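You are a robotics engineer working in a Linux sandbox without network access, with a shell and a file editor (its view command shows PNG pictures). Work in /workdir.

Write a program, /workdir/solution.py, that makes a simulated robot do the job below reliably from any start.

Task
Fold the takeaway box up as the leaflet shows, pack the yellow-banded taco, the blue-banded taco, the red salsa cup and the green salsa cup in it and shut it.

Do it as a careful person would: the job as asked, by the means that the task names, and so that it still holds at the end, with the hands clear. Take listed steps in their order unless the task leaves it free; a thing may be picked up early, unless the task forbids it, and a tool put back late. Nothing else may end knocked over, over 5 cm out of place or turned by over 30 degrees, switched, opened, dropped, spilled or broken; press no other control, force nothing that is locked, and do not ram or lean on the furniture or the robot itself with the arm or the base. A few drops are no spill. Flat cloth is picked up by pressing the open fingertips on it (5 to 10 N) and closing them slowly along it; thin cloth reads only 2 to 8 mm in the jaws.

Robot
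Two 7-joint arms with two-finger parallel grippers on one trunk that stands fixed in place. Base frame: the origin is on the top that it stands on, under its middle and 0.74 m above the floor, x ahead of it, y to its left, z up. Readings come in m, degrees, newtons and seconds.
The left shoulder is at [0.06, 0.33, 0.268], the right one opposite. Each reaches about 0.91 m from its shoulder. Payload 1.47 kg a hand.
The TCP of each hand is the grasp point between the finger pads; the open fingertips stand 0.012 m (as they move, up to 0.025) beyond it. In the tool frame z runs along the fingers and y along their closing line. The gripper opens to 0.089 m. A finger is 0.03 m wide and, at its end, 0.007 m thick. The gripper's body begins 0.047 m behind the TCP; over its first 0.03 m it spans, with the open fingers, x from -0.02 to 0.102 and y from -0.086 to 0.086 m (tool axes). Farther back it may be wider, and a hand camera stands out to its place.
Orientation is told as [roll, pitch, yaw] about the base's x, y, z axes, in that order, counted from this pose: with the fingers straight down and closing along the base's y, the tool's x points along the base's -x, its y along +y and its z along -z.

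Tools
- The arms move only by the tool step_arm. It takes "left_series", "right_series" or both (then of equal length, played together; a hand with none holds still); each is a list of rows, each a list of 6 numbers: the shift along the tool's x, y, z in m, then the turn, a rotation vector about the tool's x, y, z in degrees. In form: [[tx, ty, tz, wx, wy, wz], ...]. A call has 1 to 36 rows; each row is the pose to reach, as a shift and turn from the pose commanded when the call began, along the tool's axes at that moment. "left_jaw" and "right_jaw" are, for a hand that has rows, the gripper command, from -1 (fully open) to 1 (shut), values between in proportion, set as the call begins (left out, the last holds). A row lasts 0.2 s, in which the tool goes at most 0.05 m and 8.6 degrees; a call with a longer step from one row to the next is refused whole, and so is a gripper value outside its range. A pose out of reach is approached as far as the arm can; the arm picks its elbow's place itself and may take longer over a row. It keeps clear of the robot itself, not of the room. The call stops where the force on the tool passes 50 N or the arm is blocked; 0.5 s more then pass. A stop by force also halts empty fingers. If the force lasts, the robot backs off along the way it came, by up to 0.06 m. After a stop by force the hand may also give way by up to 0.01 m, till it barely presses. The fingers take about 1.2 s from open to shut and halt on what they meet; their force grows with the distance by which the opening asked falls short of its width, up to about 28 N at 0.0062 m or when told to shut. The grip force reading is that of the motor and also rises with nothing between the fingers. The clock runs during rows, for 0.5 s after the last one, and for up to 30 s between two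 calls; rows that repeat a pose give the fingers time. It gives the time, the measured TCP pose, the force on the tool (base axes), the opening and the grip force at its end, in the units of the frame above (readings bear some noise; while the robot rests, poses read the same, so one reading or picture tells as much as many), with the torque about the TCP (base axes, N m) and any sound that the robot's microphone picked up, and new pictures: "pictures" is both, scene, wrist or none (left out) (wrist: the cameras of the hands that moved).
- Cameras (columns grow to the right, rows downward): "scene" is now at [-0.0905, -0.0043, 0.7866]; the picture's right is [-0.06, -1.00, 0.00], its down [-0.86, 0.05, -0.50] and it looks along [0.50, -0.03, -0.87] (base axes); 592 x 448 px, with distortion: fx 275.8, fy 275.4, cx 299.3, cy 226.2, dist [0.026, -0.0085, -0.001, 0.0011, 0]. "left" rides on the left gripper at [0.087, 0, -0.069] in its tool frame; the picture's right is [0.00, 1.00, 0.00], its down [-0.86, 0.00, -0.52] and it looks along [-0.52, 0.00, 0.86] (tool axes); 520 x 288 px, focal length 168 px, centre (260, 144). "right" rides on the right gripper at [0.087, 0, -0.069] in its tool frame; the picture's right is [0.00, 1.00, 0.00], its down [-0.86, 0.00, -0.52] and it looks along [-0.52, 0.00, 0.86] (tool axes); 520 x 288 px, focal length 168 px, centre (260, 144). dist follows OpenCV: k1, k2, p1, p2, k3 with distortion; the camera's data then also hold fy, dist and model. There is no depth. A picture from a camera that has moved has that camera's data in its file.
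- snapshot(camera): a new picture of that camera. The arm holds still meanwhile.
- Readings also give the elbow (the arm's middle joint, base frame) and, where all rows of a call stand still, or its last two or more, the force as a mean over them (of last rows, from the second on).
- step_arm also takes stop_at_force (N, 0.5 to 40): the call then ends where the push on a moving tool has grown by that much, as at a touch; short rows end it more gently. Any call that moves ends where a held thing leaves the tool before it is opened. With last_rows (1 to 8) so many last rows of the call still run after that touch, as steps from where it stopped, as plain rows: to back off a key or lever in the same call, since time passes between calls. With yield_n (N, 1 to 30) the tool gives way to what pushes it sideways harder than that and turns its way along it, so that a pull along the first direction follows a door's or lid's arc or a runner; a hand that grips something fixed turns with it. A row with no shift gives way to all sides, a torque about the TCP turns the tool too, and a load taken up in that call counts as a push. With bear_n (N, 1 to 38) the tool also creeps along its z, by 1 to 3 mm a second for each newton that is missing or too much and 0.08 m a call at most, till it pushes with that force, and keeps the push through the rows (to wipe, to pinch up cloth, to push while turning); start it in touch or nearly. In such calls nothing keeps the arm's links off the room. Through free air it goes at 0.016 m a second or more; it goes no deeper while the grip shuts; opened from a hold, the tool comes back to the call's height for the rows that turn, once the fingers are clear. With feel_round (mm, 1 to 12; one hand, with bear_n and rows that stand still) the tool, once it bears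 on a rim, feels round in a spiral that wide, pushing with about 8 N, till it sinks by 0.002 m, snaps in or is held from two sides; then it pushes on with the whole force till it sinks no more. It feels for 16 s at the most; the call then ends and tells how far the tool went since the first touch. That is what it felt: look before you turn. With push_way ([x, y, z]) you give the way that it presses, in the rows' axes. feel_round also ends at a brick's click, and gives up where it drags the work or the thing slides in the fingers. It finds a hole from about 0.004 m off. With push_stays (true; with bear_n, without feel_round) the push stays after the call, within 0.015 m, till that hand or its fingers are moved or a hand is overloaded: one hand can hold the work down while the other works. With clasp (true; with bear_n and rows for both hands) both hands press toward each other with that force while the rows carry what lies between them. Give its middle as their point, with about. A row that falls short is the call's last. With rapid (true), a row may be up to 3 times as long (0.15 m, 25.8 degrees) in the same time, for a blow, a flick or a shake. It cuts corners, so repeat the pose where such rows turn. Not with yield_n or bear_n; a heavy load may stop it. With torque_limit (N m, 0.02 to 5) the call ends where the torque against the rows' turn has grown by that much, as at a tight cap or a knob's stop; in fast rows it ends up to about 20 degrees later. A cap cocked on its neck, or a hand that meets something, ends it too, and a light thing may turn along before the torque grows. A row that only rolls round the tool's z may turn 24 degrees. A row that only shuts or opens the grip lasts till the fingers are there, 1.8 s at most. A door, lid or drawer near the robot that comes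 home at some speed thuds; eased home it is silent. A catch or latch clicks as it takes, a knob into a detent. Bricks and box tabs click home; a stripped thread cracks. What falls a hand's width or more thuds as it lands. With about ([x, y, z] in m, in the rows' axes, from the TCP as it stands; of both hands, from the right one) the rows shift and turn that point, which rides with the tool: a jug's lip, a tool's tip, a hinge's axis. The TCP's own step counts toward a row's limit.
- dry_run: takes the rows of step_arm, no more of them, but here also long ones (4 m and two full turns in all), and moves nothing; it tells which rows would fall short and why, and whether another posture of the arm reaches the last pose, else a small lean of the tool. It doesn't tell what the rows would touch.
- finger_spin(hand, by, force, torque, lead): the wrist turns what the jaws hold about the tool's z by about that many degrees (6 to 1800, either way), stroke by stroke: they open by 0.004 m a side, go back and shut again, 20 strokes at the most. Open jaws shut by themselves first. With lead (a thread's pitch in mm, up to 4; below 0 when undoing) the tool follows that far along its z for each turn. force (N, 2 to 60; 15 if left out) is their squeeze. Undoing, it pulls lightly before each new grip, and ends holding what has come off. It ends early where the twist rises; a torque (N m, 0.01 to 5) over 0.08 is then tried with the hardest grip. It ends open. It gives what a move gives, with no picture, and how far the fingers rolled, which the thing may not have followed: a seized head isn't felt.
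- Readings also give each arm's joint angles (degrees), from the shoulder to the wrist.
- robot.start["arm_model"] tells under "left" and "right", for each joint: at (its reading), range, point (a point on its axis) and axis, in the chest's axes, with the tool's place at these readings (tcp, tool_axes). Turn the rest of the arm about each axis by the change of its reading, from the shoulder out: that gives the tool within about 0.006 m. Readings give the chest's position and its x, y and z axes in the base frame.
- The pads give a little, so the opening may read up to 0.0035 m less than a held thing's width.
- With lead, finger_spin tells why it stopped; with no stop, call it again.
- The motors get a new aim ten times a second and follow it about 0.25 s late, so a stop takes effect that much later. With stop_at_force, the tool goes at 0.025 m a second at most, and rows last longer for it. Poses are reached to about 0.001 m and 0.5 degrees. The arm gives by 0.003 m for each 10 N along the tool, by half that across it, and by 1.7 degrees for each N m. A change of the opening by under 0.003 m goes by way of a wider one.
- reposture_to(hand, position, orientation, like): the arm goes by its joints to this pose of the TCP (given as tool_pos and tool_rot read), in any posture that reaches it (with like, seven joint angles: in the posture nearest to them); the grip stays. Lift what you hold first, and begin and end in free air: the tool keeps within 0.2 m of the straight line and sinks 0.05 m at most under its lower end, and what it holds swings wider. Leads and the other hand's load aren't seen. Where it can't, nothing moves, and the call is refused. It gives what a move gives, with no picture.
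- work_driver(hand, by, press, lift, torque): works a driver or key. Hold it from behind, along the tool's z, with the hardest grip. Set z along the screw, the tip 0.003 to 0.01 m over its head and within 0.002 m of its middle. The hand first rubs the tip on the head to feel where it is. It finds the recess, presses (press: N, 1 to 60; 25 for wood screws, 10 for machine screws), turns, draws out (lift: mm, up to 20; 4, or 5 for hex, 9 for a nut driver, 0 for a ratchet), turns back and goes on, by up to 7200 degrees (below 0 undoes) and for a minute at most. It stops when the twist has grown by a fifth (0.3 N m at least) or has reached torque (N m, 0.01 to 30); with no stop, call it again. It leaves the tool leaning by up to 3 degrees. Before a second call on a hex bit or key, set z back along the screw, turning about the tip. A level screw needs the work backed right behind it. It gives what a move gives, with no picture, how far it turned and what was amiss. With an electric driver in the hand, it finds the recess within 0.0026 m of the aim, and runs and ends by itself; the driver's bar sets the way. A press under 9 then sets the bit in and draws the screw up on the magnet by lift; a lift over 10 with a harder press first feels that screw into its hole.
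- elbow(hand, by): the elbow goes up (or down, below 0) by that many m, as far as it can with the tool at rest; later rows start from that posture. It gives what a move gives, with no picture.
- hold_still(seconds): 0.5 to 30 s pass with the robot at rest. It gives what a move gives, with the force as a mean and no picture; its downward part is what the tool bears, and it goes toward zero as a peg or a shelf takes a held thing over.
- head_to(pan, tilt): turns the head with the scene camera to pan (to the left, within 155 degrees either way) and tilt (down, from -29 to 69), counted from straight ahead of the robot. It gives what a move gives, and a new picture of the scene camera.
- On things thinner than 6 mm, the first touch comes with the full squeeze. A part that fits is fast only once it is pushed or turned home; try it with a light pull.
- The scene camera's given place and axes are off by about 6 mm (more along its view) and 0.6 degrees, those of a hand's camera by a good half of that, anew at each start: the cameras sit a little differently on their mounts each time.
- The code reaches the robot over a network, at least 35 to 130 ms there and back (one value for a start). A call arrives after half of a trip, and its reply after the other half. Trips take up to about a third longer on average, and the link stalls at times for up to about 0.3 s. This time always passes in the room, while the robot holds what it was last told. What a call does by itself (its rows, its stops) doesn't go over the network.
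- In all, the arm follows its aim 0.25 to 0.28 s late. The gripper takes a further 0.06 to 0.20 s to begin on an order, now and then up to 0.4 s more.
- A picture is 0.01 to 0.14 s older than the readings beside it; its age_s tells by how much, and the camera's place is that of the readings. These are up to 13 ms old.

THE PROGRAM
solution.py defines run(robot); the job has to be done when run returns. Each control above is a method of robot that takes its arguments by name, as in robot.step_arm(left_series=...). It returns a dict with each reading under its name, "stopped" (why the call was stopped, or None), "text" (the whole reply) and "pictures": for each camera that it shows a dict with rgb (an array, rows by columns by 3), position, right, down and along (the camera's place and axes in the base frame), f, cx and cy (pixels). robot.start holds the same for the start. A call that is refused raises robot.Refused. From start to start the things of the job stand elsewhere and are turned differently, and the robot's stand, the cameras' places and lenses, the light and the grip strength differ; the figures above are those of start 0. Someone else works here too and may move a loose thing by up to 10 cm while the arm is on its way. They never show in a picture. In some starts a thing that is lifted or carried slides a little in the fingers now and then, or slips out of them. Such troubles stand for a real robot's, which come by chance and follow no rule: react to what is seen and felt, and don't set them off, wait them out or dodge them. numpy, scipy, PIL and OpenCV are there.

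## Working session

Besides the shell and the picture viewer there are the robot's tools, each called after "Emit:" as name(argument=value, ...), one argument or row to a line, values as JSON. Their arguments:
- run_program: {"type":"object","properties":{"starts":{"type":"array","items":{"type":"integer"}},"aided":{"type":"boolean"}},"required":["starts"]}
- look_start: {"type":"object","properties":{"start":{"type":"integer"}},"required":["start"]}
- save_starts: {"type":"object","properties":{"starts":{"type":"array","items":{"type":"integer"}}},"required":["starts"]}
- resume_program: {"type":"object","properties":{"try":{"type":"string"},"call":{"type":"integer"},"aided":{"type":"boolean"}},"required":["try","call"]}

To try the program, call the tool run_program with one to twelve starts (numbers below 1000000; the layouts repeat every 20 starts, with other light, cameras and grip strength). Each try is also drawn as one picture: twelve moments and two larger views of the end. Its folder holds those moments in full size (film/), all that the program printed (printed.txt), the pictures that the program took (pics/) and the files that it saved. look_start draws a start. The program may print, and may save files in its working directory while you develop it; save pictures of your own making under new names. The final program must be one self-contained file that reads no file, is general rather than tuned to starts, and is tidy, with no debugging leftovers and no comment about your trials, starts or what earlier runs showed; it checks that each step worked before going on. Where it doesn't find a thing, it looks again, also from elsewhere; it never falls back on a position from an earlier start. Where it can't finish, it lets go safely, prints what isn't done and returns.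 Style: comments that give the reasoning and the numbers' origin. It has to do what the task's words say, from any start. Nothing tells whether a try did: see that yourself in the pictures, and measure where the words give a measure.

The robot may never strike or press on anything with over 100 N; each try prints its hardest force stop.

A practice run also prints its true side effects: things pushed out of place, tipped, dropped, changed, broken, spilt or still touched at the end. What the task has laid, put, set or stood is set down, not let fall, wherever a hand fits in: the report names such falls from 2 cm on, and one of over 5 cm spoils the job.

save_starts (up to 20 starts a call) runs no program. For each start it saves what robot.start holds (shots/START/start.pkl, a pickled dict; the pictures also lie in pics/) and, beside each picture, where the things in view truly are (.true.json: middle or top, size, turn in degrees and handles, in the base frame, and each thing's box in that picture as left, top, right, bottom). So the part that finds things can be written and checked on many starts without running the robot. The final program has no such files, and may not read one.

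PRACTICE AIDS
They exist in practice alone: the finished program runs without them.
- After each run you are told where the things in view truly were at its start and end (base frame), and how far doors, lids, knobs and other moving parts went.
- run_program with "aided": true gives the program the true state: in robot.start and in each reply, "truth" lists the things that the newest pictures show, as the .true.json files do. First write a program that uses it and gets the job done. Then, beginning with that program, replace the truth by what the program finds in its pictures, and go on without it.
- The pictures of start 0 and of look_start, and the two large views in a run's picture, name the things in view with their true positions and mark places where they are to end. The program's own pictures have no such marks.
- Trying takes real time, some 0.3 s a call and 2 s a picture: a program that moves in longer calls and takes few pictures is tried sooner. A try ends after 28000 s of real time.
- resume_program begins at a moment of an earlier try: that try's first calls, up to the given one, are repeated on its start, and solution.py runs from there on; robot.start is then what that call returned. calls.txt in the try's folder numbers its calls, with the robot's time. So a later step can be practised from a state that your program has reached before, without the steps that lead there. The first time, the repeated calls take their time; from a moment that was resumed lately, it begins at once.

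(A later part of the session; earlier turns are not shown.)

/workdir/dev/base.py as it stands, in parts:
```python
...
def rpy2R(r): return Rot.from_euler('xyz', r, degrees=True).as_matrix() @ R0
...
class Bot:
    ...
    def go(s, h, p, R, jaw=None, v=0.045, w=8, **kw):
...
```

Emit:
run_program(
  starts=[0],
  aided=true,
)

```text
start 0: the program ran to its end; ended at 25 s after 12 calls; force stops 0; side effects: none; picture: runs/002_start0/film.png
truly, at the start (base frame, m): takeaway box middle [0.277, 0.038, 0.002], turned 80.0 degrees; yellow-banded taco middle [0.093, -0.197, 0.014], turned 5.0 degrees; takeaway box inside top [0.273, 0.039, 0.003], turned 80.0 degrees; blue-banded taco middle [0.212, -0.279, 0.014], turned 111.0 degrees; red salsa cup middle [0.233, 0.344, 0.015], turned 48.0 degrees; green salsa cup middle [0.306, 0.318, 0.015], turned -81.0 degrees; takeaway box right inner wall middle [0.31, 0.227, 0.002], turned to 0.0 degrees (shut 90.0, open 0.0); takeaway box right wall top middle [0.305, 0.196, 0.002], turned to 0.0 degrees (shut 90.0, open 0.0); takeaway box left front ear middle [0.345, -0.099, 0.002], turned to -0.0 degrees (shut 90.0, open 0.0); takeaway box front wall middle [0.368, 0.022, 0.002], turned to 0.0 degrees (shut 90.0, open 0.0); takeaway box right front ear middle [0.389, 0.144, 0.002], turned to -0.0 degrees (shut 90.0, open 0.0); takeaway box right outer wall middle [0.299, 0.164, 0.002], turned to 0.0 degrees (shut 90.0, open 0.0); takeaway box right back ear middle [0.208, 0.176, 0.002], turned to 0.0 degrees (shut 90.0, open 0.0); takeaway box left outer wall middle [0.254, -0.087, 0.002], turned to 0.0 degrees (shut 90.0, open 0.0); takeaway box left wall top middle [0.248, -0.119, 0.002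], turned to 0.0 degrees (shut 90.0, open 0.0); takeaway box left inner wall middle [0.243, -0.15, 0.002], turned to 0.0 degrees (shut 90.0, open 0.0)
truly, at the end (base frame, m): takeaway box middle [0.277, 0.038, 0.002], turned 80.0 degrees; yellow-banded taco middle [0.093, -0.197, 0.014], turned 5.0 degrees; takeaway box inside top [0.273, 0.039, 0.003], turned 80.0 degrees; blue-banded taco middle [0.212, -0.279, 0.014], turned 111.0 degrees; green salsa cup middle [0.306, 0.318, 0.015], turned -81.0 degrees; box leaflet middle [-0.17, 0.098, 0.133], turned 88.0 degrees; takeaway box tuck flap middle [0.009, 0.087, 0.002], turned to -0.0 degrees (shut 90.0, open 0.0); takeaway box left front ear middle [0.345, -0.099, 0.002], turned to -0.0 degrees (shut 90.0, open 0.0); takeaway box front wall middle [0.368, 0.022, 0.002], turned to 0.0 degrees (shut 90.0, open 0.0); takeaway box lid middle [0.095, 0.071, 0.002], turned to -0.0 degrees (shut 90.0, open 0.0); takeaway box left lid wing middle [0.074, -0.035, 0.002], turned to 0.0 degrees (shut 90.0, open 0.0); takeaway box right front ear middle [0.389, 0.144, 0.002], turned to -0.0 degrees (shut 90.0, open 0.0); takeaway box left outer wall middle [0.254, -0.087, 0.002], turned to 0.0 degrees (shut 90.0, open 0.0); takeaway box left wall top middle [0.248, -0.119, 0.002], turned to 0.0 degrees (shut 90.0, open 0.0); takeaway box left inner wall middle [0.243, -0.15, 0.002], turned to 0.0 degrees (shut 90.0, open 0.0); takeaway box back wall middle [0.185, 0.055, 0.002], turned to -0.0 degrees (shut 90.0, open 0.0)
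truly, parts that move: takeaway box right inner wall turns from 90 (shut) to 0 (open) degrees: 0 at the start, 0 to 0 on the way, 0 at the end; takeaway box right wall top turns from 90 (shut) to 0 (open) degrees: 0 at the start, 0 to 0 on the way, 0 at the end; takeaway box left front ear turns from 90 (shut) to 0 (open) degrees: -0 at the start, -0 to -0 on the way, -0 at the end; takeaway box front wall turns from 90 (shut) to 0 (open) degrees: 0 at the start, 0 to 0 on the way, 0 at the end; takeaway box right front ear turns from 90 (shut) to 0 (open) degrees: -0 at the start, -0 to -0 on the way, -0 at the end; takeaway box right outer wall turns from 90 (shut) to 0 (open) degrees: 0 at the start, 0 to 0 on the way, 0 at the end; takeaway box right back ear turns from 90 (shut) to 0 (open) degrees: 0 at the start, 0 to 0 on the way, 0 at the end; takeaway box left outer wall turns from 90 (shut) to 0 (open) degrees: 0 at the start, 0 to 0 on the way, 0 at the end
joints allow a turn about the tool's z of: [30.0, -320.0]
chest position: [0.0, 0.0, 0.2679]
chest axes: [[1.0, 0.0, 0.0], [0.0, 1.0, 0.0], [0.0, 0.0, 1.0]]
head pan, tilt: [0.0, 68.8]
t: 22.9
left_tool_pos: [-0.0005, 0.1391, 0.3007]
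left_tool_rot: [0.4, 69.7, 0.2]
left_force: [-0.1, -0.6, -0.9]
left_ft_torque: [0.01, -0.03, -0.01]
left_width: 0.089
left_grasp_force: 0.0
left_joint angles: [82.4, -45.0, -33.1, 157.5, 37.0, 99.1, -121.2]
left_elbow: [0.0644, 0.5061, 0.5068]
right_tool_pos: [0.5439, -0.0936, 0.2564]
right_tool_rot: [0.0, 0.0, 0.0]
right_force: [-0.1, 0.2, 0.8]
right_ft_torque: [0.0, -0.01, -0.02]
right_width: 0.0888
right_grasp_force: 0.0
right_joint angles: [-12.5, 16.3, 44.2, 96.8, -11.9, 71.7, -145.7]
right_elbow: [0.184, -0.3204, 0.5387]
left joints allow a turn about the tool's z of: [120.0, -320.0]
chest position: [0.0, 0.0, 0.2679]
chest axes: [[1.0, 0.0, 0.0], [0.0, 1.0, 0.0], [0.0, 0.0, 1.0]]
head pan, tilt: [0.0, 68.8]
t: 24.1
left_tool_pos: [-0.0986, 0.1281, 0.2994]
left_tool_rot: [-0.2, 70.0, -0.4]
left_force: [-0.5, 0.1, -0.6]
left_ft_torque: [-0.03, 0.02, -0.02]
left_width: 0.089
left_grasp_force: 0.0
left_joint angles: [87.4, -53.5, -15.9, 166.8, 55.1, 87.9, -114.6]
left_elbow: [0.064, 0.5368, 0.4847]
right_tool_pos: [0.5439, -0.0935, 0.2564]
right_tool_rot: [0.0, 0.0, 0.0]
right_force: [-0.5, -0.4, 0.1]
right_ft_torque: [-0.02, 0.01, 0.0]
right_width: 0.0888
right_grasp_force: 0.0
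right_joint angles: [-12.5, 16.3, 44.2, 96.8, -11.9, 71.7, -145.7]
right_elbow: [0.1805, -0.3176, 0.537]
left joints allow a turn about the tool's z of: [130.0, -310.0]
chest position: [0.0, 0.0, 0.2679]
chest axes: [[1.0, 0.0, 0.0], [0.0, 1.0, 0.0], [0.0, 0.0, 1.0]]
head pan, tilt: [0.0, 68.8]
t: 25.1
left_tool_pos: [-0.1497, 0.1292, 0.2491]
left_tool_rot: [-0.2, 70.1, -0.4]
left_force: [0.1, 0.0, 0.3]
left_ft_torque: [-0.02, 0.03, -0.04]
left_width: 0.089
left_grasp_force: 0.1
left_joint angles: [94.2, -50.3, -6.6, 173.8, 68.7, 76.6, -121.2]
left_elbow: [0.0814, 0.5201, 0.4969]
right_tool_pos: [0.544, -0.0935, 0.2564]
right_tool_rot: [0.0, 0.0, 0.0]
right_force: [-0.1, 0.6, 0.0]
right_ft_torque: [-0.01, -0.03, 0.0]
right_width: 0.0888
right_grasp_force: 0.1
right_joint angles: [-12.5, 16.3, 44.2, 96.8, -11.9, 71.7, -145.7]
right_elbow: [0.1805, -0.3176, 0.537]
left joints allow a turn about the tool's z of: [60.0, -300.0]
chest position: [0.0, 0.0, 0.2679]
chest axes: [[1.0, 0.0, 0.0], [0.0, 1.0, 0.0], [0.0, 0.0, 1.0]]
head pan, tilt: [0.0, 68.8]
```

```bash
cd /workdir; ls runs/002_start0 runs/002_start0/*; cat runs/002_start0/calls.txt; head -c 6000 runs/002_start0/printed.txt
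```

```text
runs/002_start0/calls.txt
runs/002_start0/film.png
runs/002_start0/printed.txt
runs/002_start0/solution.py

runs/002_start0:
calls.txt
film
film.png
pics
printed.txt
solution.py

runs/002_start0/film:
00_0s.png
01_3s.png
02_8s.png
03_10s.png
04_13s.png
05_15s.png
06_15s.png
07_21s.png
08_23s.png
09_24s.png
10_25s.png
11_25s.png

runs/002_start0/pics:
000_left.json
000_left.png
000_right.json
000_right.png
000_scene.json
000_scene.png
001_scene.json
001_scene.png
002_scene.json
002_scene.png
003_scene.json
003_scene.png
004_left.json
004_left.png
004_scene.json
004_scene.png
005_left.json
005_left.png
005_scene.json
005_scene.png
006_left.json
006_left.png
007_left.json
007_left.png
008_left.json
008_left.png
009_left.json
009_left.png
011_left.json
011_left.png
011_scene.json
011_scene.png
012_left.json
012_left.png
012_scene.json
012_scene.png
013_left.json
013_left.png
013_scene.json
013_scene.png
1 2.9 s head_to
2 7.5 s head_to
3 10.4 s head_to
4 13.2 s step_arm
5 15.2 s step_arm
6 16.4 s step_arm
7 17.8 s step_arm
8 19.7 s step_arm
9 21.1 s step_arm
10 22.9 s step_arm
11 24.1 s step_arm
12 25.1 s step_arm
[{'name': 'takeaway box', 'centre': [0.277, 0.038, 0.002], 'size': [0.196, 0.128, 0.003], 'yaw': 80.0, 'tilt': 0, 'foot_top_z': [0.0, 0.003]}, {'name': 'yellow-banded taco', 'centre': [0.093, -0.197, 0.014], 'size': [0.104, 0.039, 0.028], 'yaw': 5.0, 'tilt': 0, 'foot_top_z': [0.0, 0.028]}, {'name': 'takeaway box inside', 'top': [0.273, 0.039, 0.003], 'size': [0.152, 0.101], 'yaw': 80.0}, {'name': 'blue-banded taco', 'centre': [0.212, -0.279, 0.014], 'size': [0.104, 0.039, 0.028], 'yaw': 111.0, 'tilt': 0, 'foot_top_z': [0.0, 0.028]}, {'name': 'red salsa cup', 'centre': [0.233, 0.344, 0.015], 'size': [0.046, 0.044, 0.03], 'yaw': 48.0, 'tilt': 0, 'foot_top_z':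 [0.0, 0.03]}, {'name': 'green salsa cup', 'centre': [0.306, 0.318, 0.015], 'size': [0.046, 0.044, 0.03], 'yaw': -81.0, 'tilt': 0, 'foot_top_z': [0.0, 0.03]}, {'name': 'takeaway box right inner wall', 'centre': [0.31, 0.227, 0.002], 'handles': [[0.314, 0.247, 0.002]], 'moves': 'turns', 'axis': [0.98, -0.18, 0.0], 'pivot': [0.305, 0.199, 0.002], 'now': 0.0, 'shut_open': [90.0, 0.0]}, {'name': 'takeaway box right wall top', 'centre': [0.305, 0.196, 0.002], 'moves': 'turns', 'axis': [0.98, -0.18, 0.0], 'pivot': [0.304, 0.192, 0.002], 'now': 0.0, 'shut_open': [90.0, 0.0]}, {'name': 'takeaway box left front ear', 'centre': [0.345, -0.099, 0.002], 'handles': [[0.337, -0.122, 0.002]], 'moves': 'turns', 'axis': [-0.98, 0.18, 0.0], 'pivot': [0.352, -0.072, 0.002], 'now': -0.0, 'shut_open': [90.0, 0.0]}, {'name': 'takeaway box front wall', 'centre': [0.368, 0.022, 0.002], 'moves': 'turns', 'axis': [-0.18, -0.98, 0.0], 'pivot': [0.34, 0.027, 0.002], 'now': 0.0, 'shut_open': [90.0, 0.0]}, {'name': 'takeaway box right front ear', 'centre': [0.389, 0.144, 0.002], 'handles': [[0.389, 0.168, 0.002]], 'moves': 'turns', 'axis': [0.98, -0.18, 0.0], 'pivot': [0.386, 0.115, 0.002], 'now': -0.0, 'shut_open': [90.0, 0.0]}, {'name': 'takeaway box right outer wall', 'centre': [0.299, 0.164, 0.002], 'moves': 'turns', 'axis': [0.98, -0.18, 0.0], 'pivot': [0.294, 0.135, 0.002], 'now': 0.0, 'shut_open': [90.0, 0.0]}, {'name': 'takeaway box right back ear', 'centre': [0.208, 0.176, 0.002], 'handles': [[0.216, 0.199, 0.002]], 'moves': 'turns', 'axis': [0.98, -0.18, 0.0], 'pivot': [0.201, 0.148, 0.002], 'now': 0.0, 'shut_open': [90.0, 0.0]}, {'name': 'takeaway box left outer wall', 'centre': [0.254, -0.087, 0.002], 'moves': 'turns', 'axis': [-0.98, 0.18, 0.0], 'pivot': [0.259, -0.058, 0.002], 'now': 0.0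, 'shut_open': [90.0, 0.0]}, {'name': 'takeaway box left wall top', 'centre': [0.248, -0.119, 0.002], 'moves': 'turns', 'axis': [-0.98, 0.18, 0.0], 'pivot': [0.249, -0.115, 0.002], 'now': 0.0, 'shut_open': [90.0, 0.0]}, {'name': 'takeaway box left inner wall', 'centre': [0.243, -0.15, 0.002], 'handles': [[0.239, -0.171, 0.002]], 'moves': 'turns', 'axis': [-0.98, 0.18, 0.0], 'pivot': [0.248, -0.122, 0.002], 'now': 0.0, 'shut_open': [90.0, 0.0]}]
t: 7.5
left_tool_pos: [0.3863, 0.3027, 0.2938]
left_tool_rot: [0.0, 0.0, 0.0]
left_force: [0.3, 0.2, -0.1]
left_ft_torque: [-0.03, 0.02, 0.02]
left_width: 0.089
left_grasp_force: 0.1
left_joint angles: [56.1, -40.4, -38.1, 132.5, -23.8, 82.0, -151.3]
left_elbow: [-0.0029, 0.4772, 0.5155]
right_tool_pos: [0.544, -0.0937, 0.2565]
right_tool_rot: [0.0, 0.0, 0.0]
right_force: [-1.2, 1.4, -0.4]
right_ft_torque: [0.01, 0.01, -0.04]
right_width: 0.0888
right_grasp_force: 0.0
right_joint angles: [-12.5, 16.3, 44.2, 96.8, -11.9, 71.7, -145.7]
right_elbow: [0.1827, -0.3206, 0.54]
chest position: [0.0, 0.0, 0.2679]
chest axes: [[1.0, 0.0, 0.0], [0.0, 1.0, 0.0], [0.0, 0.0, 1.0]]
head pan, tilt: [-150.1, 68.8]
t: 13.2
left_tool_pos: [0.3593, 0.0397, 0.2007]
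left_tool_rot: [-0.1, 30.1, -0.2]
left_force: [0.4, -0.3, 0.3]
left_ft_torque: [0.01, 0.02, 0.0]
left_width: 0.089
left_grasp_force: 0.0
left_joint angles: [70.9, 14.1, -39.8, 107.4, 23.4, 89.4, -156.4]
left_elbow: [0.1248, 0.2378, 0.5443]
right_tool_pos: [0.5439, -0.0935, 0.2565]
right_tool_rot: [0.0, 0.0, 0.0]
right_force: [-0.4, -0.5, 0.3]
right_ft_torque: [0.03, -0.01, 0.03]
right_width: 0.0888
right_grasp_force: 0.1
right_joint angles: [-12.5, 16.3, 44.2, 96.8, -11.9, 71.7, -145.7]
right_elbow: [0.1841, -0.3221, 0.5377]
left joints allow a turn about the tool's z of: [20.0, -360.0]
chest position: [0.0, 0.0, 0.2679]
chest axes: [[1.0, 0.0, 0.0], [0.0, 1.0, 0.0], [0.0, 0.0, 1.0]]
head pan, tilt: [0.0, 68.8]
t: 15.2
left_tool_pos: [0.2476, 0.0402, 0.1594]
left_tool_rot: [0.0, 30.1, -0.1]
left_force: [-0.1, -0.2, 0.0]
left_ft_torque: [0.01, 0.0, 0.0]
left_width: 0.089
left_grasp_force: 0.1
left_joint angles: [77.7, -2.1, -33.4, 131.3, 20.2, 74.0, -145.4]
left_elbow: [0.0941, 0.3028, 0.5617]
right_tool_pos: [0.544, -0.0936, 0.2565]
right_tool_rot: [0.0, 0.0, 0.0]
right_force: [-0.5, 0.4, 0.4]
right_ft_torque: [-0.01, -0.02, 0.02]
right_width: 0.0888
right_grasp_force: 0.0
right_joint angles: [-12.5, 16.3, 44.2, 96.8, -11.9, 71.7, -145.7]
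right_elbow: [0.1841, -0.3221, 0.5377]
left joints allow a turn about the tool's z of: [30.0, -320.0]
chest position: [0.0, 0.0, 0.2679]
chest axes: [[1.0, 0.0, 0.0], [0.0, 1.0, 0.0], [0.0, 0.0, 1.0]]
head pan, tilt: [0.0, 68.8]
t: 22.9
left_tool_pos: [-0.0005, 0.1391, 0.3007]
left_tool_rot: [0.4, 69.7, 0.2]
left_force: [-0.1, -0.6, -0.9]
left_ft_torque: [0.01, -0.03, -0.01]
left_width: 0.089
left_grasp_force: 0.0
left_joint angles: [82.4, -45.0, -33.1, 157.5, 37.0, 99.1, -121.2]
left_elbow: [0.0644, 0.5061, 0.5068]
right_tool_pos: [0.5439, -0.0936, 0.2564]
right_tool_rot: [0.0, 0.0, 0.0]
right_force: [-0.1, 0.2, 0.8]
right_ft_torque: [0.0, -0.01, -0.02]
right_width: 0.0888
right_grasp_force: 0.0
right_joint angles: [-12.5, 16.3, 44.2, 96.8, -11.9, 71.7, -145.7]
right_elbow: [0.184, -0.3204, 0.5387]
left joints allow a turn about the tool's z of: [120.0, -320.0]
chest position: [0.0, 0.0, 0.2679]
chest axes: [[1.0, 0.0, 0.0], [0.0, 1.0, 0.0], [0.0, 0.0, 1.0]]
head pan, tilt: [0.0, 68.8]
t: 24.1
left_tool_pos: [-0.0986, 0.1281, 0.2994]
left_tool_rot: [-0.
```

View /workdir/runs/002_start0/film.png

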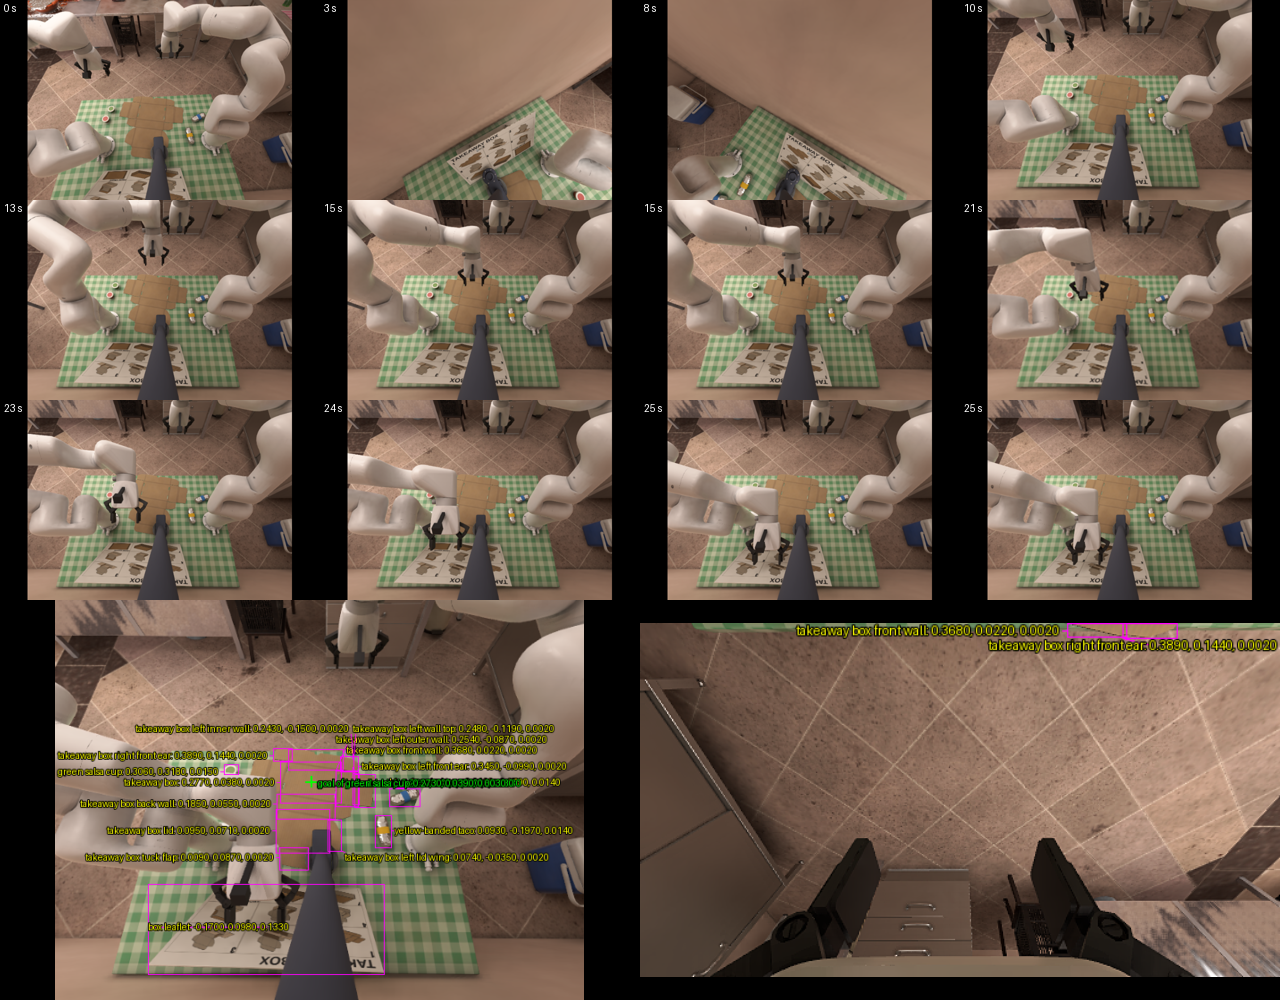

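```bash
cd /workdir; cat > dev/mont.py <<'EOF'
import sys
from PIL import Image, ImageDraw
def mont(files, out, cols=2, scale=1.0):
    ims=[Image.open(f).convert('RGB') for f in files]
    ims=[im.resize((int(im.width*scale),int(im.height*scale)),Image.LANCZOS) for im in ims]
    w=max(i.width for i in ims); h=max(i.height for i in ims)
    W=Image.new('RGB',(w*cols,h*((len(ims)+cols-1)//cols)))
    for i,im in enumerate(ims):
        ImageDraw.Draw(im).text((3,3),files[i].split('/')[-1],fill=(255,255,0)); W.paste(im,((i%cols)*w,(i//cols)*h))
    W.save(out)
if __name__=='__main__': mont(sys.argv[4:],sys.argv[1],int(sys.argv[2]),float(sys.argv[3]))
EOF
P=runs/002_start0/pics; python3 dev/mont.py /tmp/a.png 2 1.7 $P/004_left.png $P/005_left.png $P/006_left.png $P/007_left.png $P/008_left.png $P/009_left.png;  python3 dev/mont.py /tmp/b.png 1 2.2 $P/011_left.png $P/012_left.png
```

```text
(no output)
```

View /tmp/a.png

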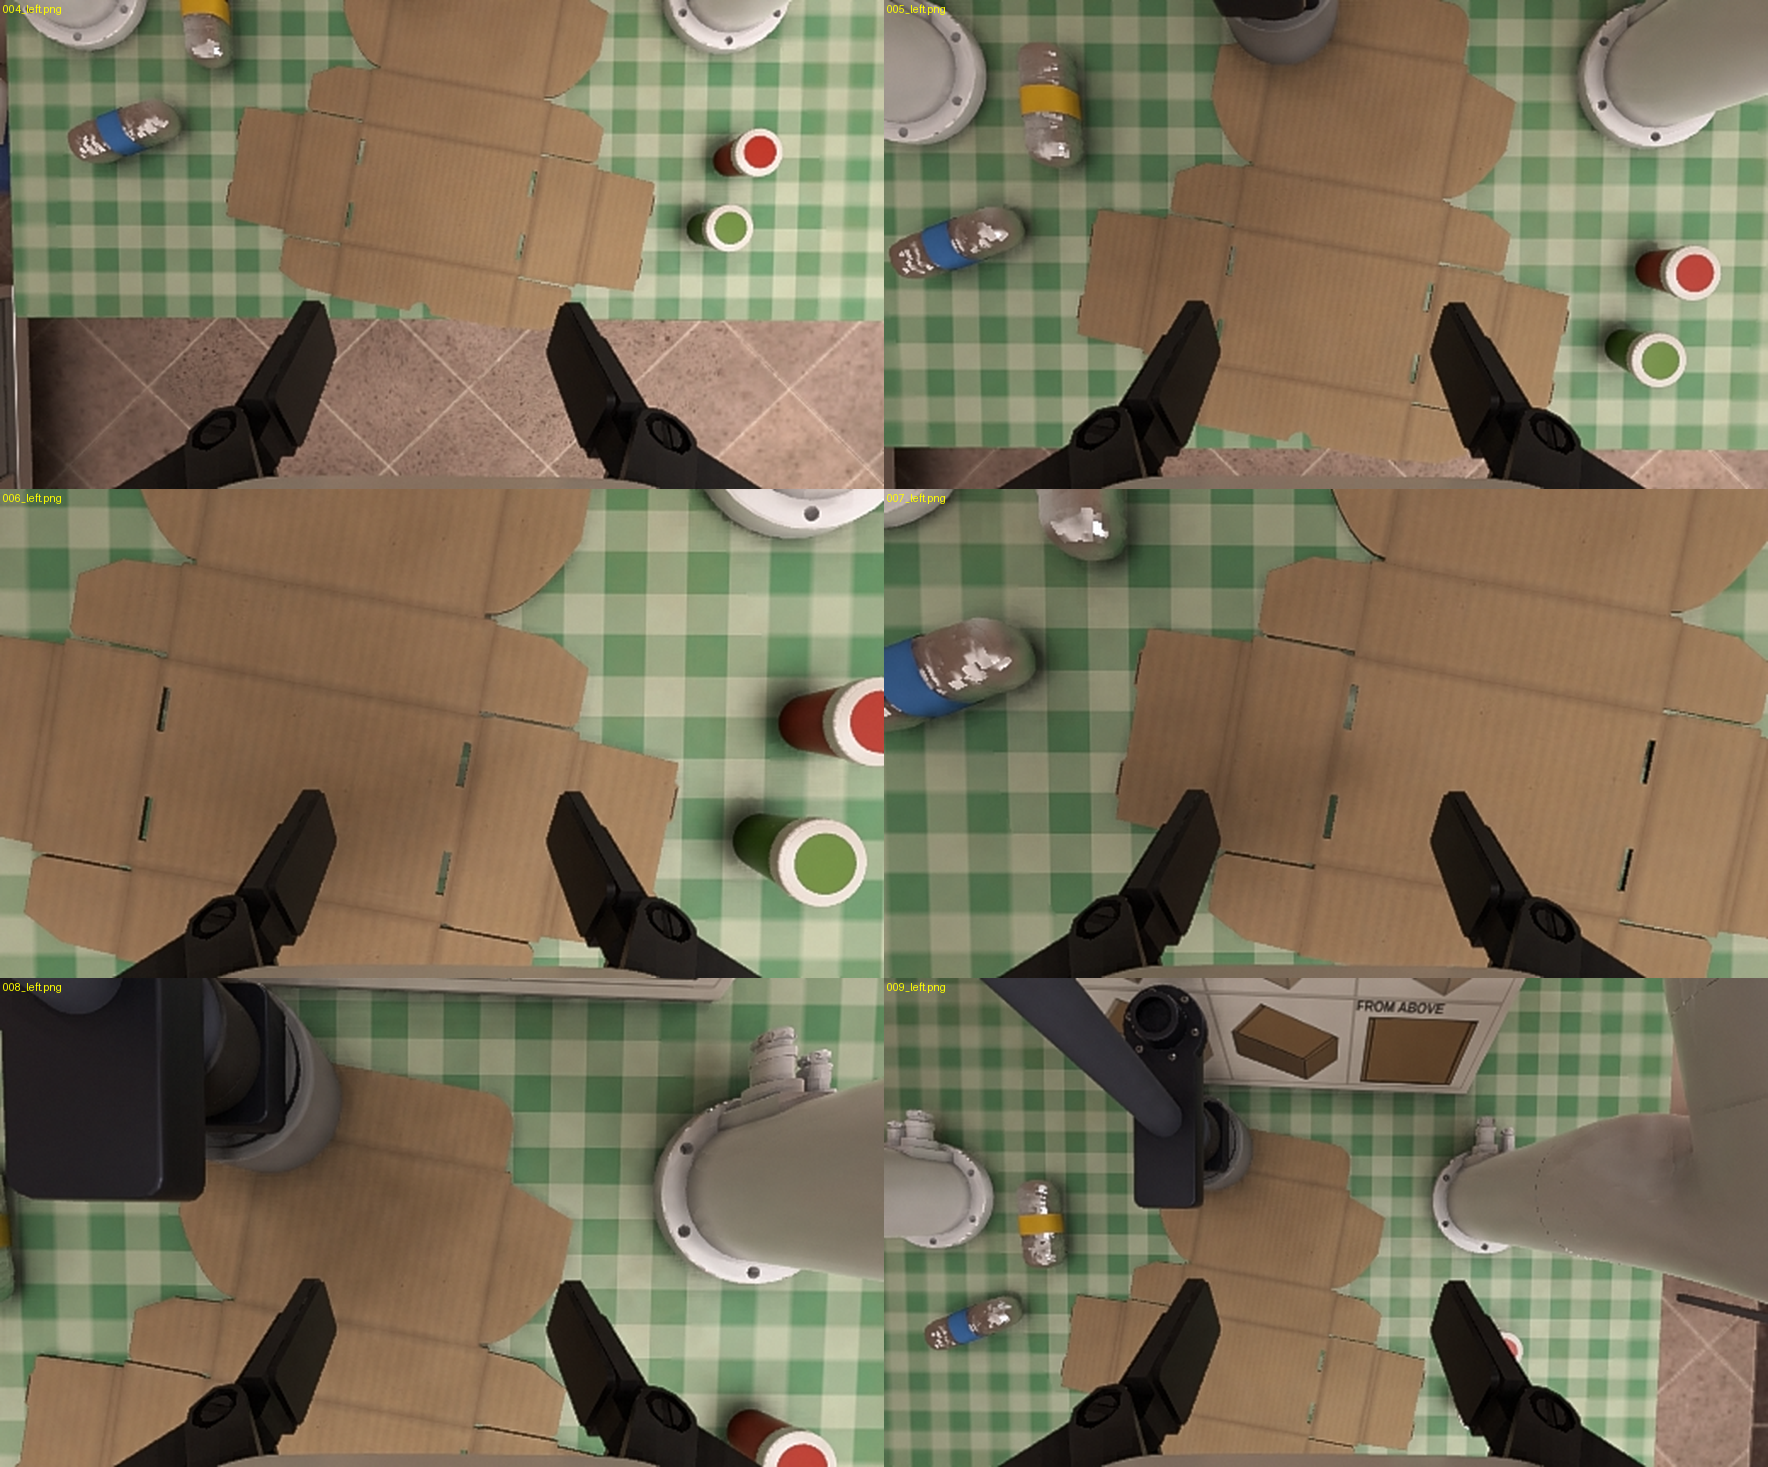

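View /tmp/b.png

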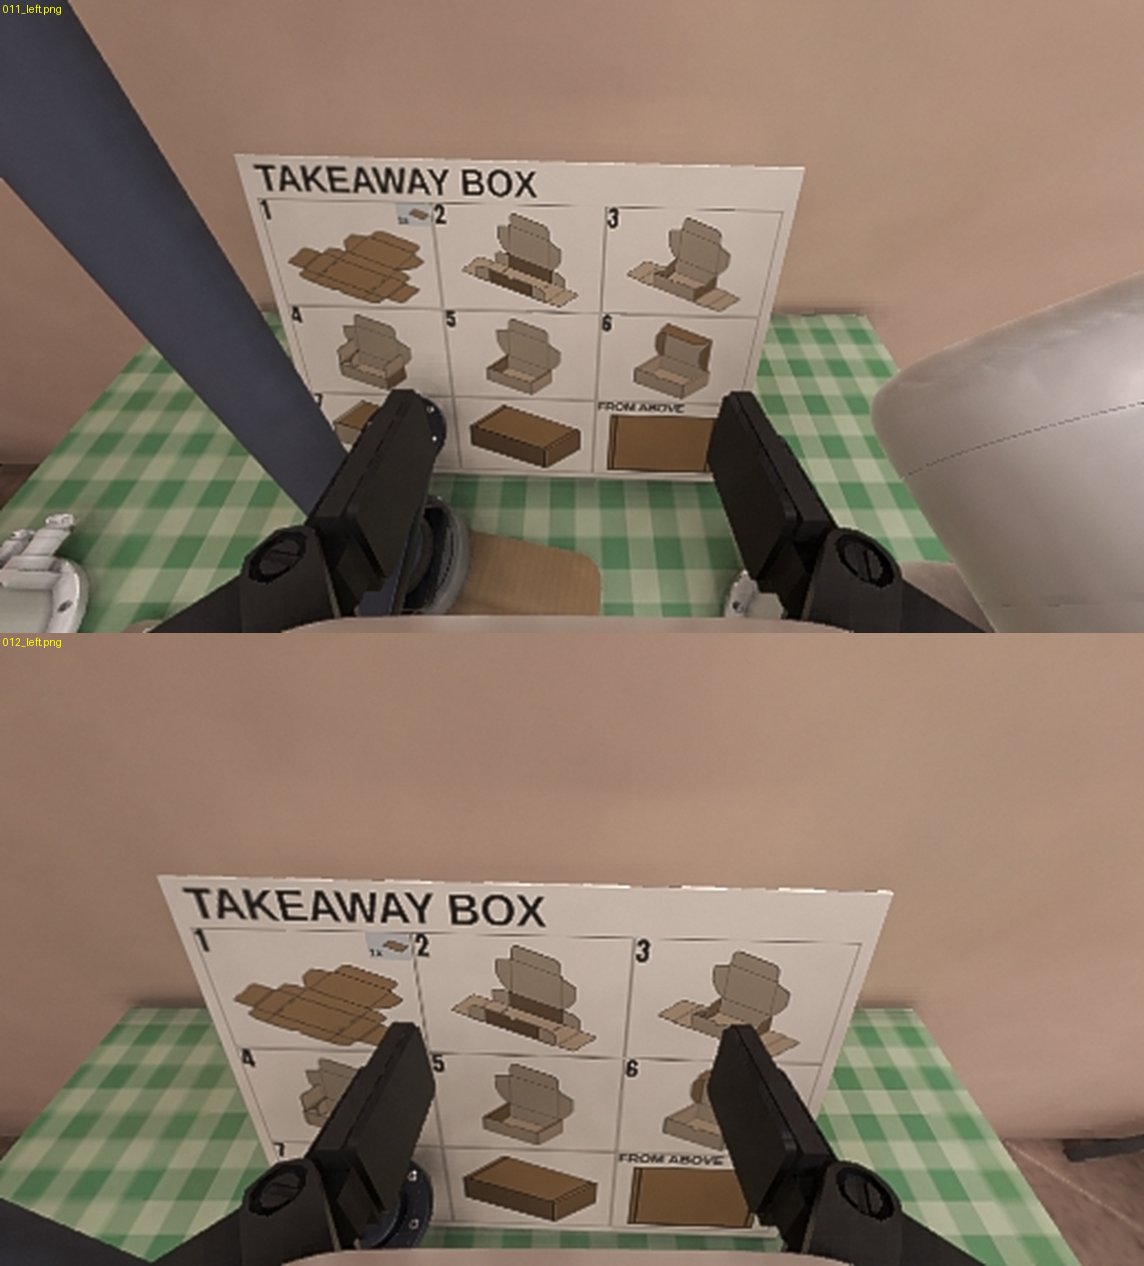

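```bash
cd /workdir; cat dev/base.py > solution.py; cat >> solution.py <<'EOF'
def run(robot):
    b = Bot(robot)
    # right hand vertical, left camera looks at it level from the side
    b.go('right', [0.35, -0.12, 0.25], rpy2R([0, 0, 90]))
    # left: camera axis along -y
    Rl = rpy2R([0,0,90]); Rl = Rot.from_euler('x', -58.9, degrees=True).as_matrix() @ Rl
    print(Rl @ np.array([-0.517,0,0.856]))
    cam = np.array([0.35, 0.02, 0.27])
    p = cam - Rl @ np.array([0.087,0,-0.069])
    print(p)
    b.go('left', p+[0,0.05,0], Rl)
    b.go('left', p+[0,0.02,0], Rl)
    for yaw,dy in ((90,0),(0,0)):
        b.go('right', [0.35, -0.12, 0.25], rpy2R([0, 0, yaw]))
        for jaw in (-1,0,1):
            b.go('right', [0.35, -0.12, 0.25], rpy2R([0, 0, yaw]), jaw=jaw)
            r=robot.hold_still(seconds=1.5)
            r=robot.snapshot(camera='left'); print(yaw,jaw,r['right_width'],r['right_tool_pos'],r['right_tool_rot'])
    b.go('right', [0.45, -0.25, 0.3], rpy2R([0, 0, 0]))
    b.go('left', [0.15,0.14,0.3], rpy2R([0, 60, 0]), jaw=-1)
    for p in ([-0.03,0.14,0.3],[-0.11,0.15,0.2],[-0.10,0.15,0.12]):
        r=b.go('left', p, rpy2R([0, 85, 15]), pictures='wrist'); print(r['left_tool_pos'],r['left_tool_rot'])
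EOF
```

```text
(no output)
```

Emit:
run_program(
  starts=[0],
)

```text
start 0: the program crashed; ended at 11 s after 7 calls; force stops 0; side effects: none; picture: runs/003_start0/film.png
truly, at the start (base frame, m): takeaway box middle [0.277, 0.038, 0.002], turned 80.0 degrees; yellow-banded taco middle [0.093, -0.197, 0.014], turned 5.0 degrees; takeaway box inside top [0.273, 0.039, 0.003], turned 80.0 degrees; blue-banded taco middle [0.212, -0.279, 0.014], turned 111.0 degrees; red salsa cup middle [0.233, 0.344, 0.015], turned 48.0 degrees; green salsa cup middle [0.306, 0.318, 0.015], turned -81.0 degrees; takeaway box right inner wall middle [0.31, 0.227, 0.002], turned to 0.0 degrees (shut 90.0, open 0.0); takeaway box right wall top middle [0.305, 0.196, 0.002], turned to 0.0 degrees (shut 90.0, open 0.0); takeaway box left front ear middle [0.345, -0.099, 0.002], turned to -0.0 degrees (shut 90.0, open 0.0); takeaway box front wall middle [0.368, 0.022, 0.002], turned to 0.0 degrees (shut 90.0, open 0.0); takeaway box right front ear middle [0.389, 0.144, 0.002], turned to -0.0 degrees (shut 90.0, open 0.0); takeaway box right outer wall middle [0.299, 0.164, 0.002], turned to 0.0 degrees (shut 90.0, open 0.0); takeaway box right back ear middle [0.208, 0.176, 0.002], turned to 0.0 degrees (shut 90.0, open 0.0); takeaway box left outer wall middle [0.254, -0.087, 0.002], turned to 0.0 degrees (shut 90.0, open 0.0); takeaway box left wall top middle [0.248, -0.119, 0.002], turned to 0.0 degrees (shut 90.0, open 0.0); takeaway box left inner wall middle [0.243, -0.15, 0.002], turned to 0.0 degrees (shut 90.0, open 0.0)
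truly, at the end (base frame, m): takeaway box middle [0.277, 0.038, 0.002], turned 80.0 degrees; yellow-banded taco middle [0.093, -0.197, 0.014], turned 5.0 degrees; takeaway box inside top [0.273, 0.039, 0.003], turned 80.0 degrees; blue-banded taco middle [0.212, -0.279, 0.014], turned 111.0 degrees; red salsa cup middle [0.233, 0.344, 0.015], turned 48.0 degrees; green salsa cup middle [0.306, 0.318, 0.015], turned -81.0 degrees; takeaway box front wall middle [0.368, 0.022, 0.002], turned to 0.0 degrees (shut 90.0, open 0.0); takeaway box right front ear middle [0.389, 0.144, 0.002], turned to -0.0 degrees (shut 90.0, open 0.0); takeaway box left front ear middle [0.345, -0.099, 0.002], turned to -0.0 degrees (shut 90.0, open 0.0); takeaway box right outer wall middle [0.299, 0.164, 0.002], turned to 0.0 degrees (shut 90.0, open 0.0); takeaway box left outer wall middle [0.254, -0.087, 0.002], turned to 0.0 degrees (shut 90.0, open 0.0); takeaway box back wall middle [0.185, 0.055, 0.002], turned to -0.0 degrees (shut 90.0, open 0.0); takeaway box right wall top middle [0.305, 0.196, 0.002], turned to 0.0 degrees (shut 90.0, open 0.0); takeaway box left wall top middle [0.248, -0.119, 0.002], turned to 0.0 degrees (shut 90.0, open 0.0); takeaway box right inner wall middle [0.31, 0.227, 0.002], turned to 0.0 degrees (shut 90.0, open 0.0); takeaway box right back ear middle [0.208, 0.176, 0.002], turned to 0.0 degrees (shut 90.0, open 0.0)
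truly, parts that move: takeaway box right inner wall turns from 90 (shut) to 0 (open) degrees: 0 at the start, 0 to 0 on the way, 0 at the end; takeaway box right wall top turns from 90 (shut) to 0 (open) degrees: 0 at the start, 0 to 0 on the way, 0 at the end; takeaway box left front ear turns from 90 (shut) to 0 (open) degrees: -0 at the start, -0 to -0 on the way, -0 at the end; takeaway box front wall turns from 90 (shut) to 0 (open) degrees: 0 at the start, 0 to 0 on the way, 0 at the end; takeaway box right front ear turns from 90 (shut) to 0 (open) degrees: -0 at the start, -0 to -0 on the way, -0 at the end; takeaway box right outer wall turns from 90 (shut) to 0 (open) degrees: 0 at the start, 0 to 0 on the way, 0 at the end; takeaway box right back ear turns from 90 (shut) to 0 (open) degrees: 0 at the start, 0 to 0 on the way, 0 at the end; takeaway box left outer wall turns from 90 (shut) to 0 (open) degrees: 0 at the start, 0 to 0 on the way, 0 at the end
[ 1.14797061e-16 -4.65916893e-01 -8.84842612e-01]
[0.35       0.00585597 0.15986396]
Traceback (most recent call last):
  File "solution.py", line 47, in run
    r=robot.snapshot(camera='left'); print(yaw,jaw,r['right_width'],r['right_tool_pos'],r['right_tool_rot'])
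                                                   ~^^^^^^^^^^^^^^^
KeyError: 'right_width'
```

```bash
cd /workdir; ls runs; ls runs/003*/pics/*.png
```

```text
002_start0
003_start0
runs/003_start0/pics/000_left.png
runs/003_start0/pics/000_right.png
runs/003_start0/pics/000_scene.png
runs/003_start0/pics/008_left.png
```

```bash
cd /workdir; cat dev/base.py > solution.py; cat >> solution.py <<'EOF'
def run(robot):
    b = Bot(robot)
    b.go('left', [0.35, 0.15, 0.25], rpy2R([0, 0, 90]))
    Rl = Rot.from_euler('x', 58.9, degrees=True).as_matrix() @ rpy2R([0,0,90])
    cam = np.array([0.35, 0.01, 0.27])
    p = cam - Rl @ np.array([0.087,0,-0.069])
    b.go('right', p+[0,-0.05,0], Rl)
    b.go('right', p+[0,-0.0,0], Rl)
    for yaw,dy in ((90,0),(0,0)):
        b.go('left', [0.35, 0.15, 0.25], rpy2R([0, 0, yaw]))
        for jaw in (-1,0,1):
            b.go('left', [0.35, 0.15, 0.25], rpy2R([0, 0, yaw]), jaw=jaw)
            r=robot.hold_still(seconds=1.5)
            robot.snapshot(camera='right'); print(yaw,jaw,r['left_width'],r['left_tool_pos'],r['left_tool_rot'])
    b.go('right', [0.45, -0.25, 0.3], rpy2R([0, 0, 0]))
    b.go('left', [0.15,0.14,0.3], rpy2R([0, 60, 0]), jaw=-1)
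    for p in ([-0.03,0.14,0.3],[-0.11,0.15,0.2],[-0.10,0.15,0.12]):
        r=b.go('left', p, rpy2R([0, 85, 15]), pictures='wrist'); print(r['left_tool_pos'],r['left_tool_rot'])
EOF
```

```text
(no output)
```

Emit:
run_program(
  starts=[0],
  aided=true,
)

```text
start 0: the program ran to its end; ended at 43 s after 28 calls; force stops 1, the hardest at 50 N; side effects: none; picture: runs/004_start0/film.png
truly, at the start (base frame, m): takeaway box middle [0.277, 0.038, 0.002], turned 80.0 degrees; yellow-banded taco middle [0.093, -0.197, 0.014], turned 5.0 degrees; takeaway box inside top [0.273, 0.039, 0.003], turned 80.0 degrees; blue-banded taco middle [0.212, -0.279, 0.014], turned 111.0 degrees; red salsa cup middle [0.233, 0.344, 0.015], turned 48.0 degrees; green salsa cup middle [0.306, 0.318, 0.015], turned -81.0 degrees; takeaway box right inner wall middle [0.31, 0.227, 0.002], turned to 0.0 degrees (shut 90.0, open 0.0); takeaway box right wall top middle [0.305, 0.196, 0.002], turned to 0.0 degrees (shut 90.0, open 0.0); takeaway box left front ear middle [0.345, -0.099, 0.002], turned to -0.0 degrees (shut 90.0, open 0.0); takeaway box front wall middle [0.368, 0.022, 0.002], turned to 0.0 degrees (shut 90.0, open 0.0); takeaway box right front ear middle [0.389, 0.144, 0.002], turned to -0.0 degrees (shut 90.0, open 0.0); takeaway box right outer wall middle [0.299, 0.164, 0.002], turned to 0.0 degrees (shut 90.0, open 0.0); takeaway box right back ear middle [0.208, 0.176, 0.002], turned to 0.0 degrees (shut 90.0, open 0.0); takeaway box left outer wall middle [0.254, -0.087, 0.002], turned to 0.0 degrees (shut 90.0, open 0.0); takeaway box left wall top middle [0.248, -0.119, 0.002], turned to 0.0 degrees (shut 90.0, open 0.0);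 takeaway box left inner wall middle [0.243, -0.15, 0.002], turned to 0.0 degrees (shut 90.0, open 0.0)
truly, at the end (base frame, m): takeaway box middle [0.277, 0.038, 0.002], turned 80.0 degrees; yellow-banded taco middle [0.093, -0.197, 0.014], turned 5.0 degrees; takeaway box inside top [0.273, 0.039, 0.003], turned 80.0 degrees; blue-banded taco middle [0.212, -0.279, 0.014], turned 111.0 degrees; red salsa cup middle [0.233, 0.344, 0.015], turned 48.0 degrees; box leaflet middle [-0.17, 0.098, 0.133], turned 88.0 degrees; takeaway box tuck flap middle [0.009, 0.087, 0.002], turned to -0.0 degrees (shut 90.0, open 0.0); takeaway box right lid wing middle [0.113, 0.178, 0.002], turned to 0.0 degrees (shut 90.0, open 0.0); takeaway box lid middle [0.095, 0.071, 0.002], turned to -0.0 degrees (shut 90.0, open 0.0); takeaway box left lid wing middle [0.074, -0.035, 0.002], turned to 0.0 degrees (shut 90.0, open 0.0); takeaway box back wall middle [0.185, 0.055, 0.002], turned to -0.0 degrees (shut 90.0, open 0.0); takeaway box right back ear middle [0.208, 0.176, 0.002], turned to 0.0 degrees (shut 90.0, open 0.0); takeaway box left front ear middle [0.345, -0.099, 0.002], turned to -0.0 degrees (shut 90.0, open 0.0); takeaway box left back ear middle [0.164, -0.067, 0.002], turned to 0.0 degrees (shut 90.0, open 0.0); takeaway box left inner wall middle [0.243, -0.15, 0.002], turned to 0.0 degrees (shut 90.0, open 0.0); takeaway box left wall top middle [0.248, -0.119, 0.002], turned to 0.0 degrees (shut 90.0, open 0.0)
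truly, parts that move: takeaway box right inner wall turns from 90 (shut) to 0 (open) degrees: 0 at the start, 0 to 0 on the way, 0 at the end; takeaway box right wall top turns from 90 (shut) to 0 (open) degrees: 0 at the start, 0 to 0 on the way, 0 at the end; takeaway box left front ear turns from 90 (shut) to 0 (open) degrees: -0 at the start, -0 to -0 on the way, -0 at the end; takeaway box front wall turns from 90 (shut) to 0 (open) degrees: 0 at the start, 0 to 0 on the way, 0 at the end; takeaway box right front ear turns from 90 (shut) to 0 (open) degrees: -0 at the start, -0 to -0 on the way, -0 at the end; takeaway box right outer wall turns from 90 (shut) to 0 (open) degrees: 0 at the start, 0 to 0 on the way, 0 at the end; takeaway box right back ear turns from 90 (shut) to 0 (open) degrees: 0 at the start, 0 to 0 on the way, 0 at the end; takeaway box left outer wall turns from 90 (shut) to 0 (open) degrees: 0 at the start, 0 to 0 on the way, 0 at the end
90 -1 0.089 [0.3511, 0.163, 0.2467] [0.4, 5.1, 90.7]
90 0 0.0448 [0.3512, 0.1632, 0.2465] [0.4, 5.2, 90.8]
90 1 0.0 [0.3505, 0.1633, 0.2465] [0.6, 5.2, 91.0]
STOP stopped in row 4 (right hand): the force on the tool passed its limit at 50 N (the readings are from after the stop) (hand on the other arm); the commanded pose is now the measured one
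0 -1 0.0885 [0.3632, 0.1574, 0.2512] [-0.5, 3.0, 5.5]
0 0 0.0442 [0.3597, 0.153, 0.2525] [0.0, 2.2, 1.9]
0 1 0.0 [0.3598, 0.1527, 0.2525] [0.1, 2.2, 1.7]
[-0.031, 0.1419, 0.2952] [8.8, 83.9, 23.0]
[-0.0378, 0.1425, 0.2863] [8.9, 84.0, 23.1]
[-0.0268, 0.1465, 0.206] [8.8, 84.2, 23.0]
```

```bash
cd /workdir; ls runs; ls runs/004*/pics/*.png
```

```text
002_start0
003_start0
004_start0
runs/004_start0/pics/000_left.png
runs/004_start0/pics/000_right.png
runs/004_start0/pics/000_scene.png
runs/004_start0/pics/008_right.png
runs/004_start0/pics/012_right.png
runs/004_start0/pics/016_right.png
runs/004_start0/pics/021_right.png
runs/004_start0/pics/024_right.png
runs/004_start0/pics/028_right.png
runs/004_start0/pics/032_left.png
runs/004_start0/pics/033_left.png
runs/004_start0/pics/034_left.png
```

```bash
cd /workdir; P=runs/004_start0/pics; python3 dev/mont.py /tmp/a.png 2 1.5 $P/008_right.png $P/016_right.png $P/021_right.png $P/028_right.png $P/032_left.png $P/034_left.png
```

```text
(no output)
```

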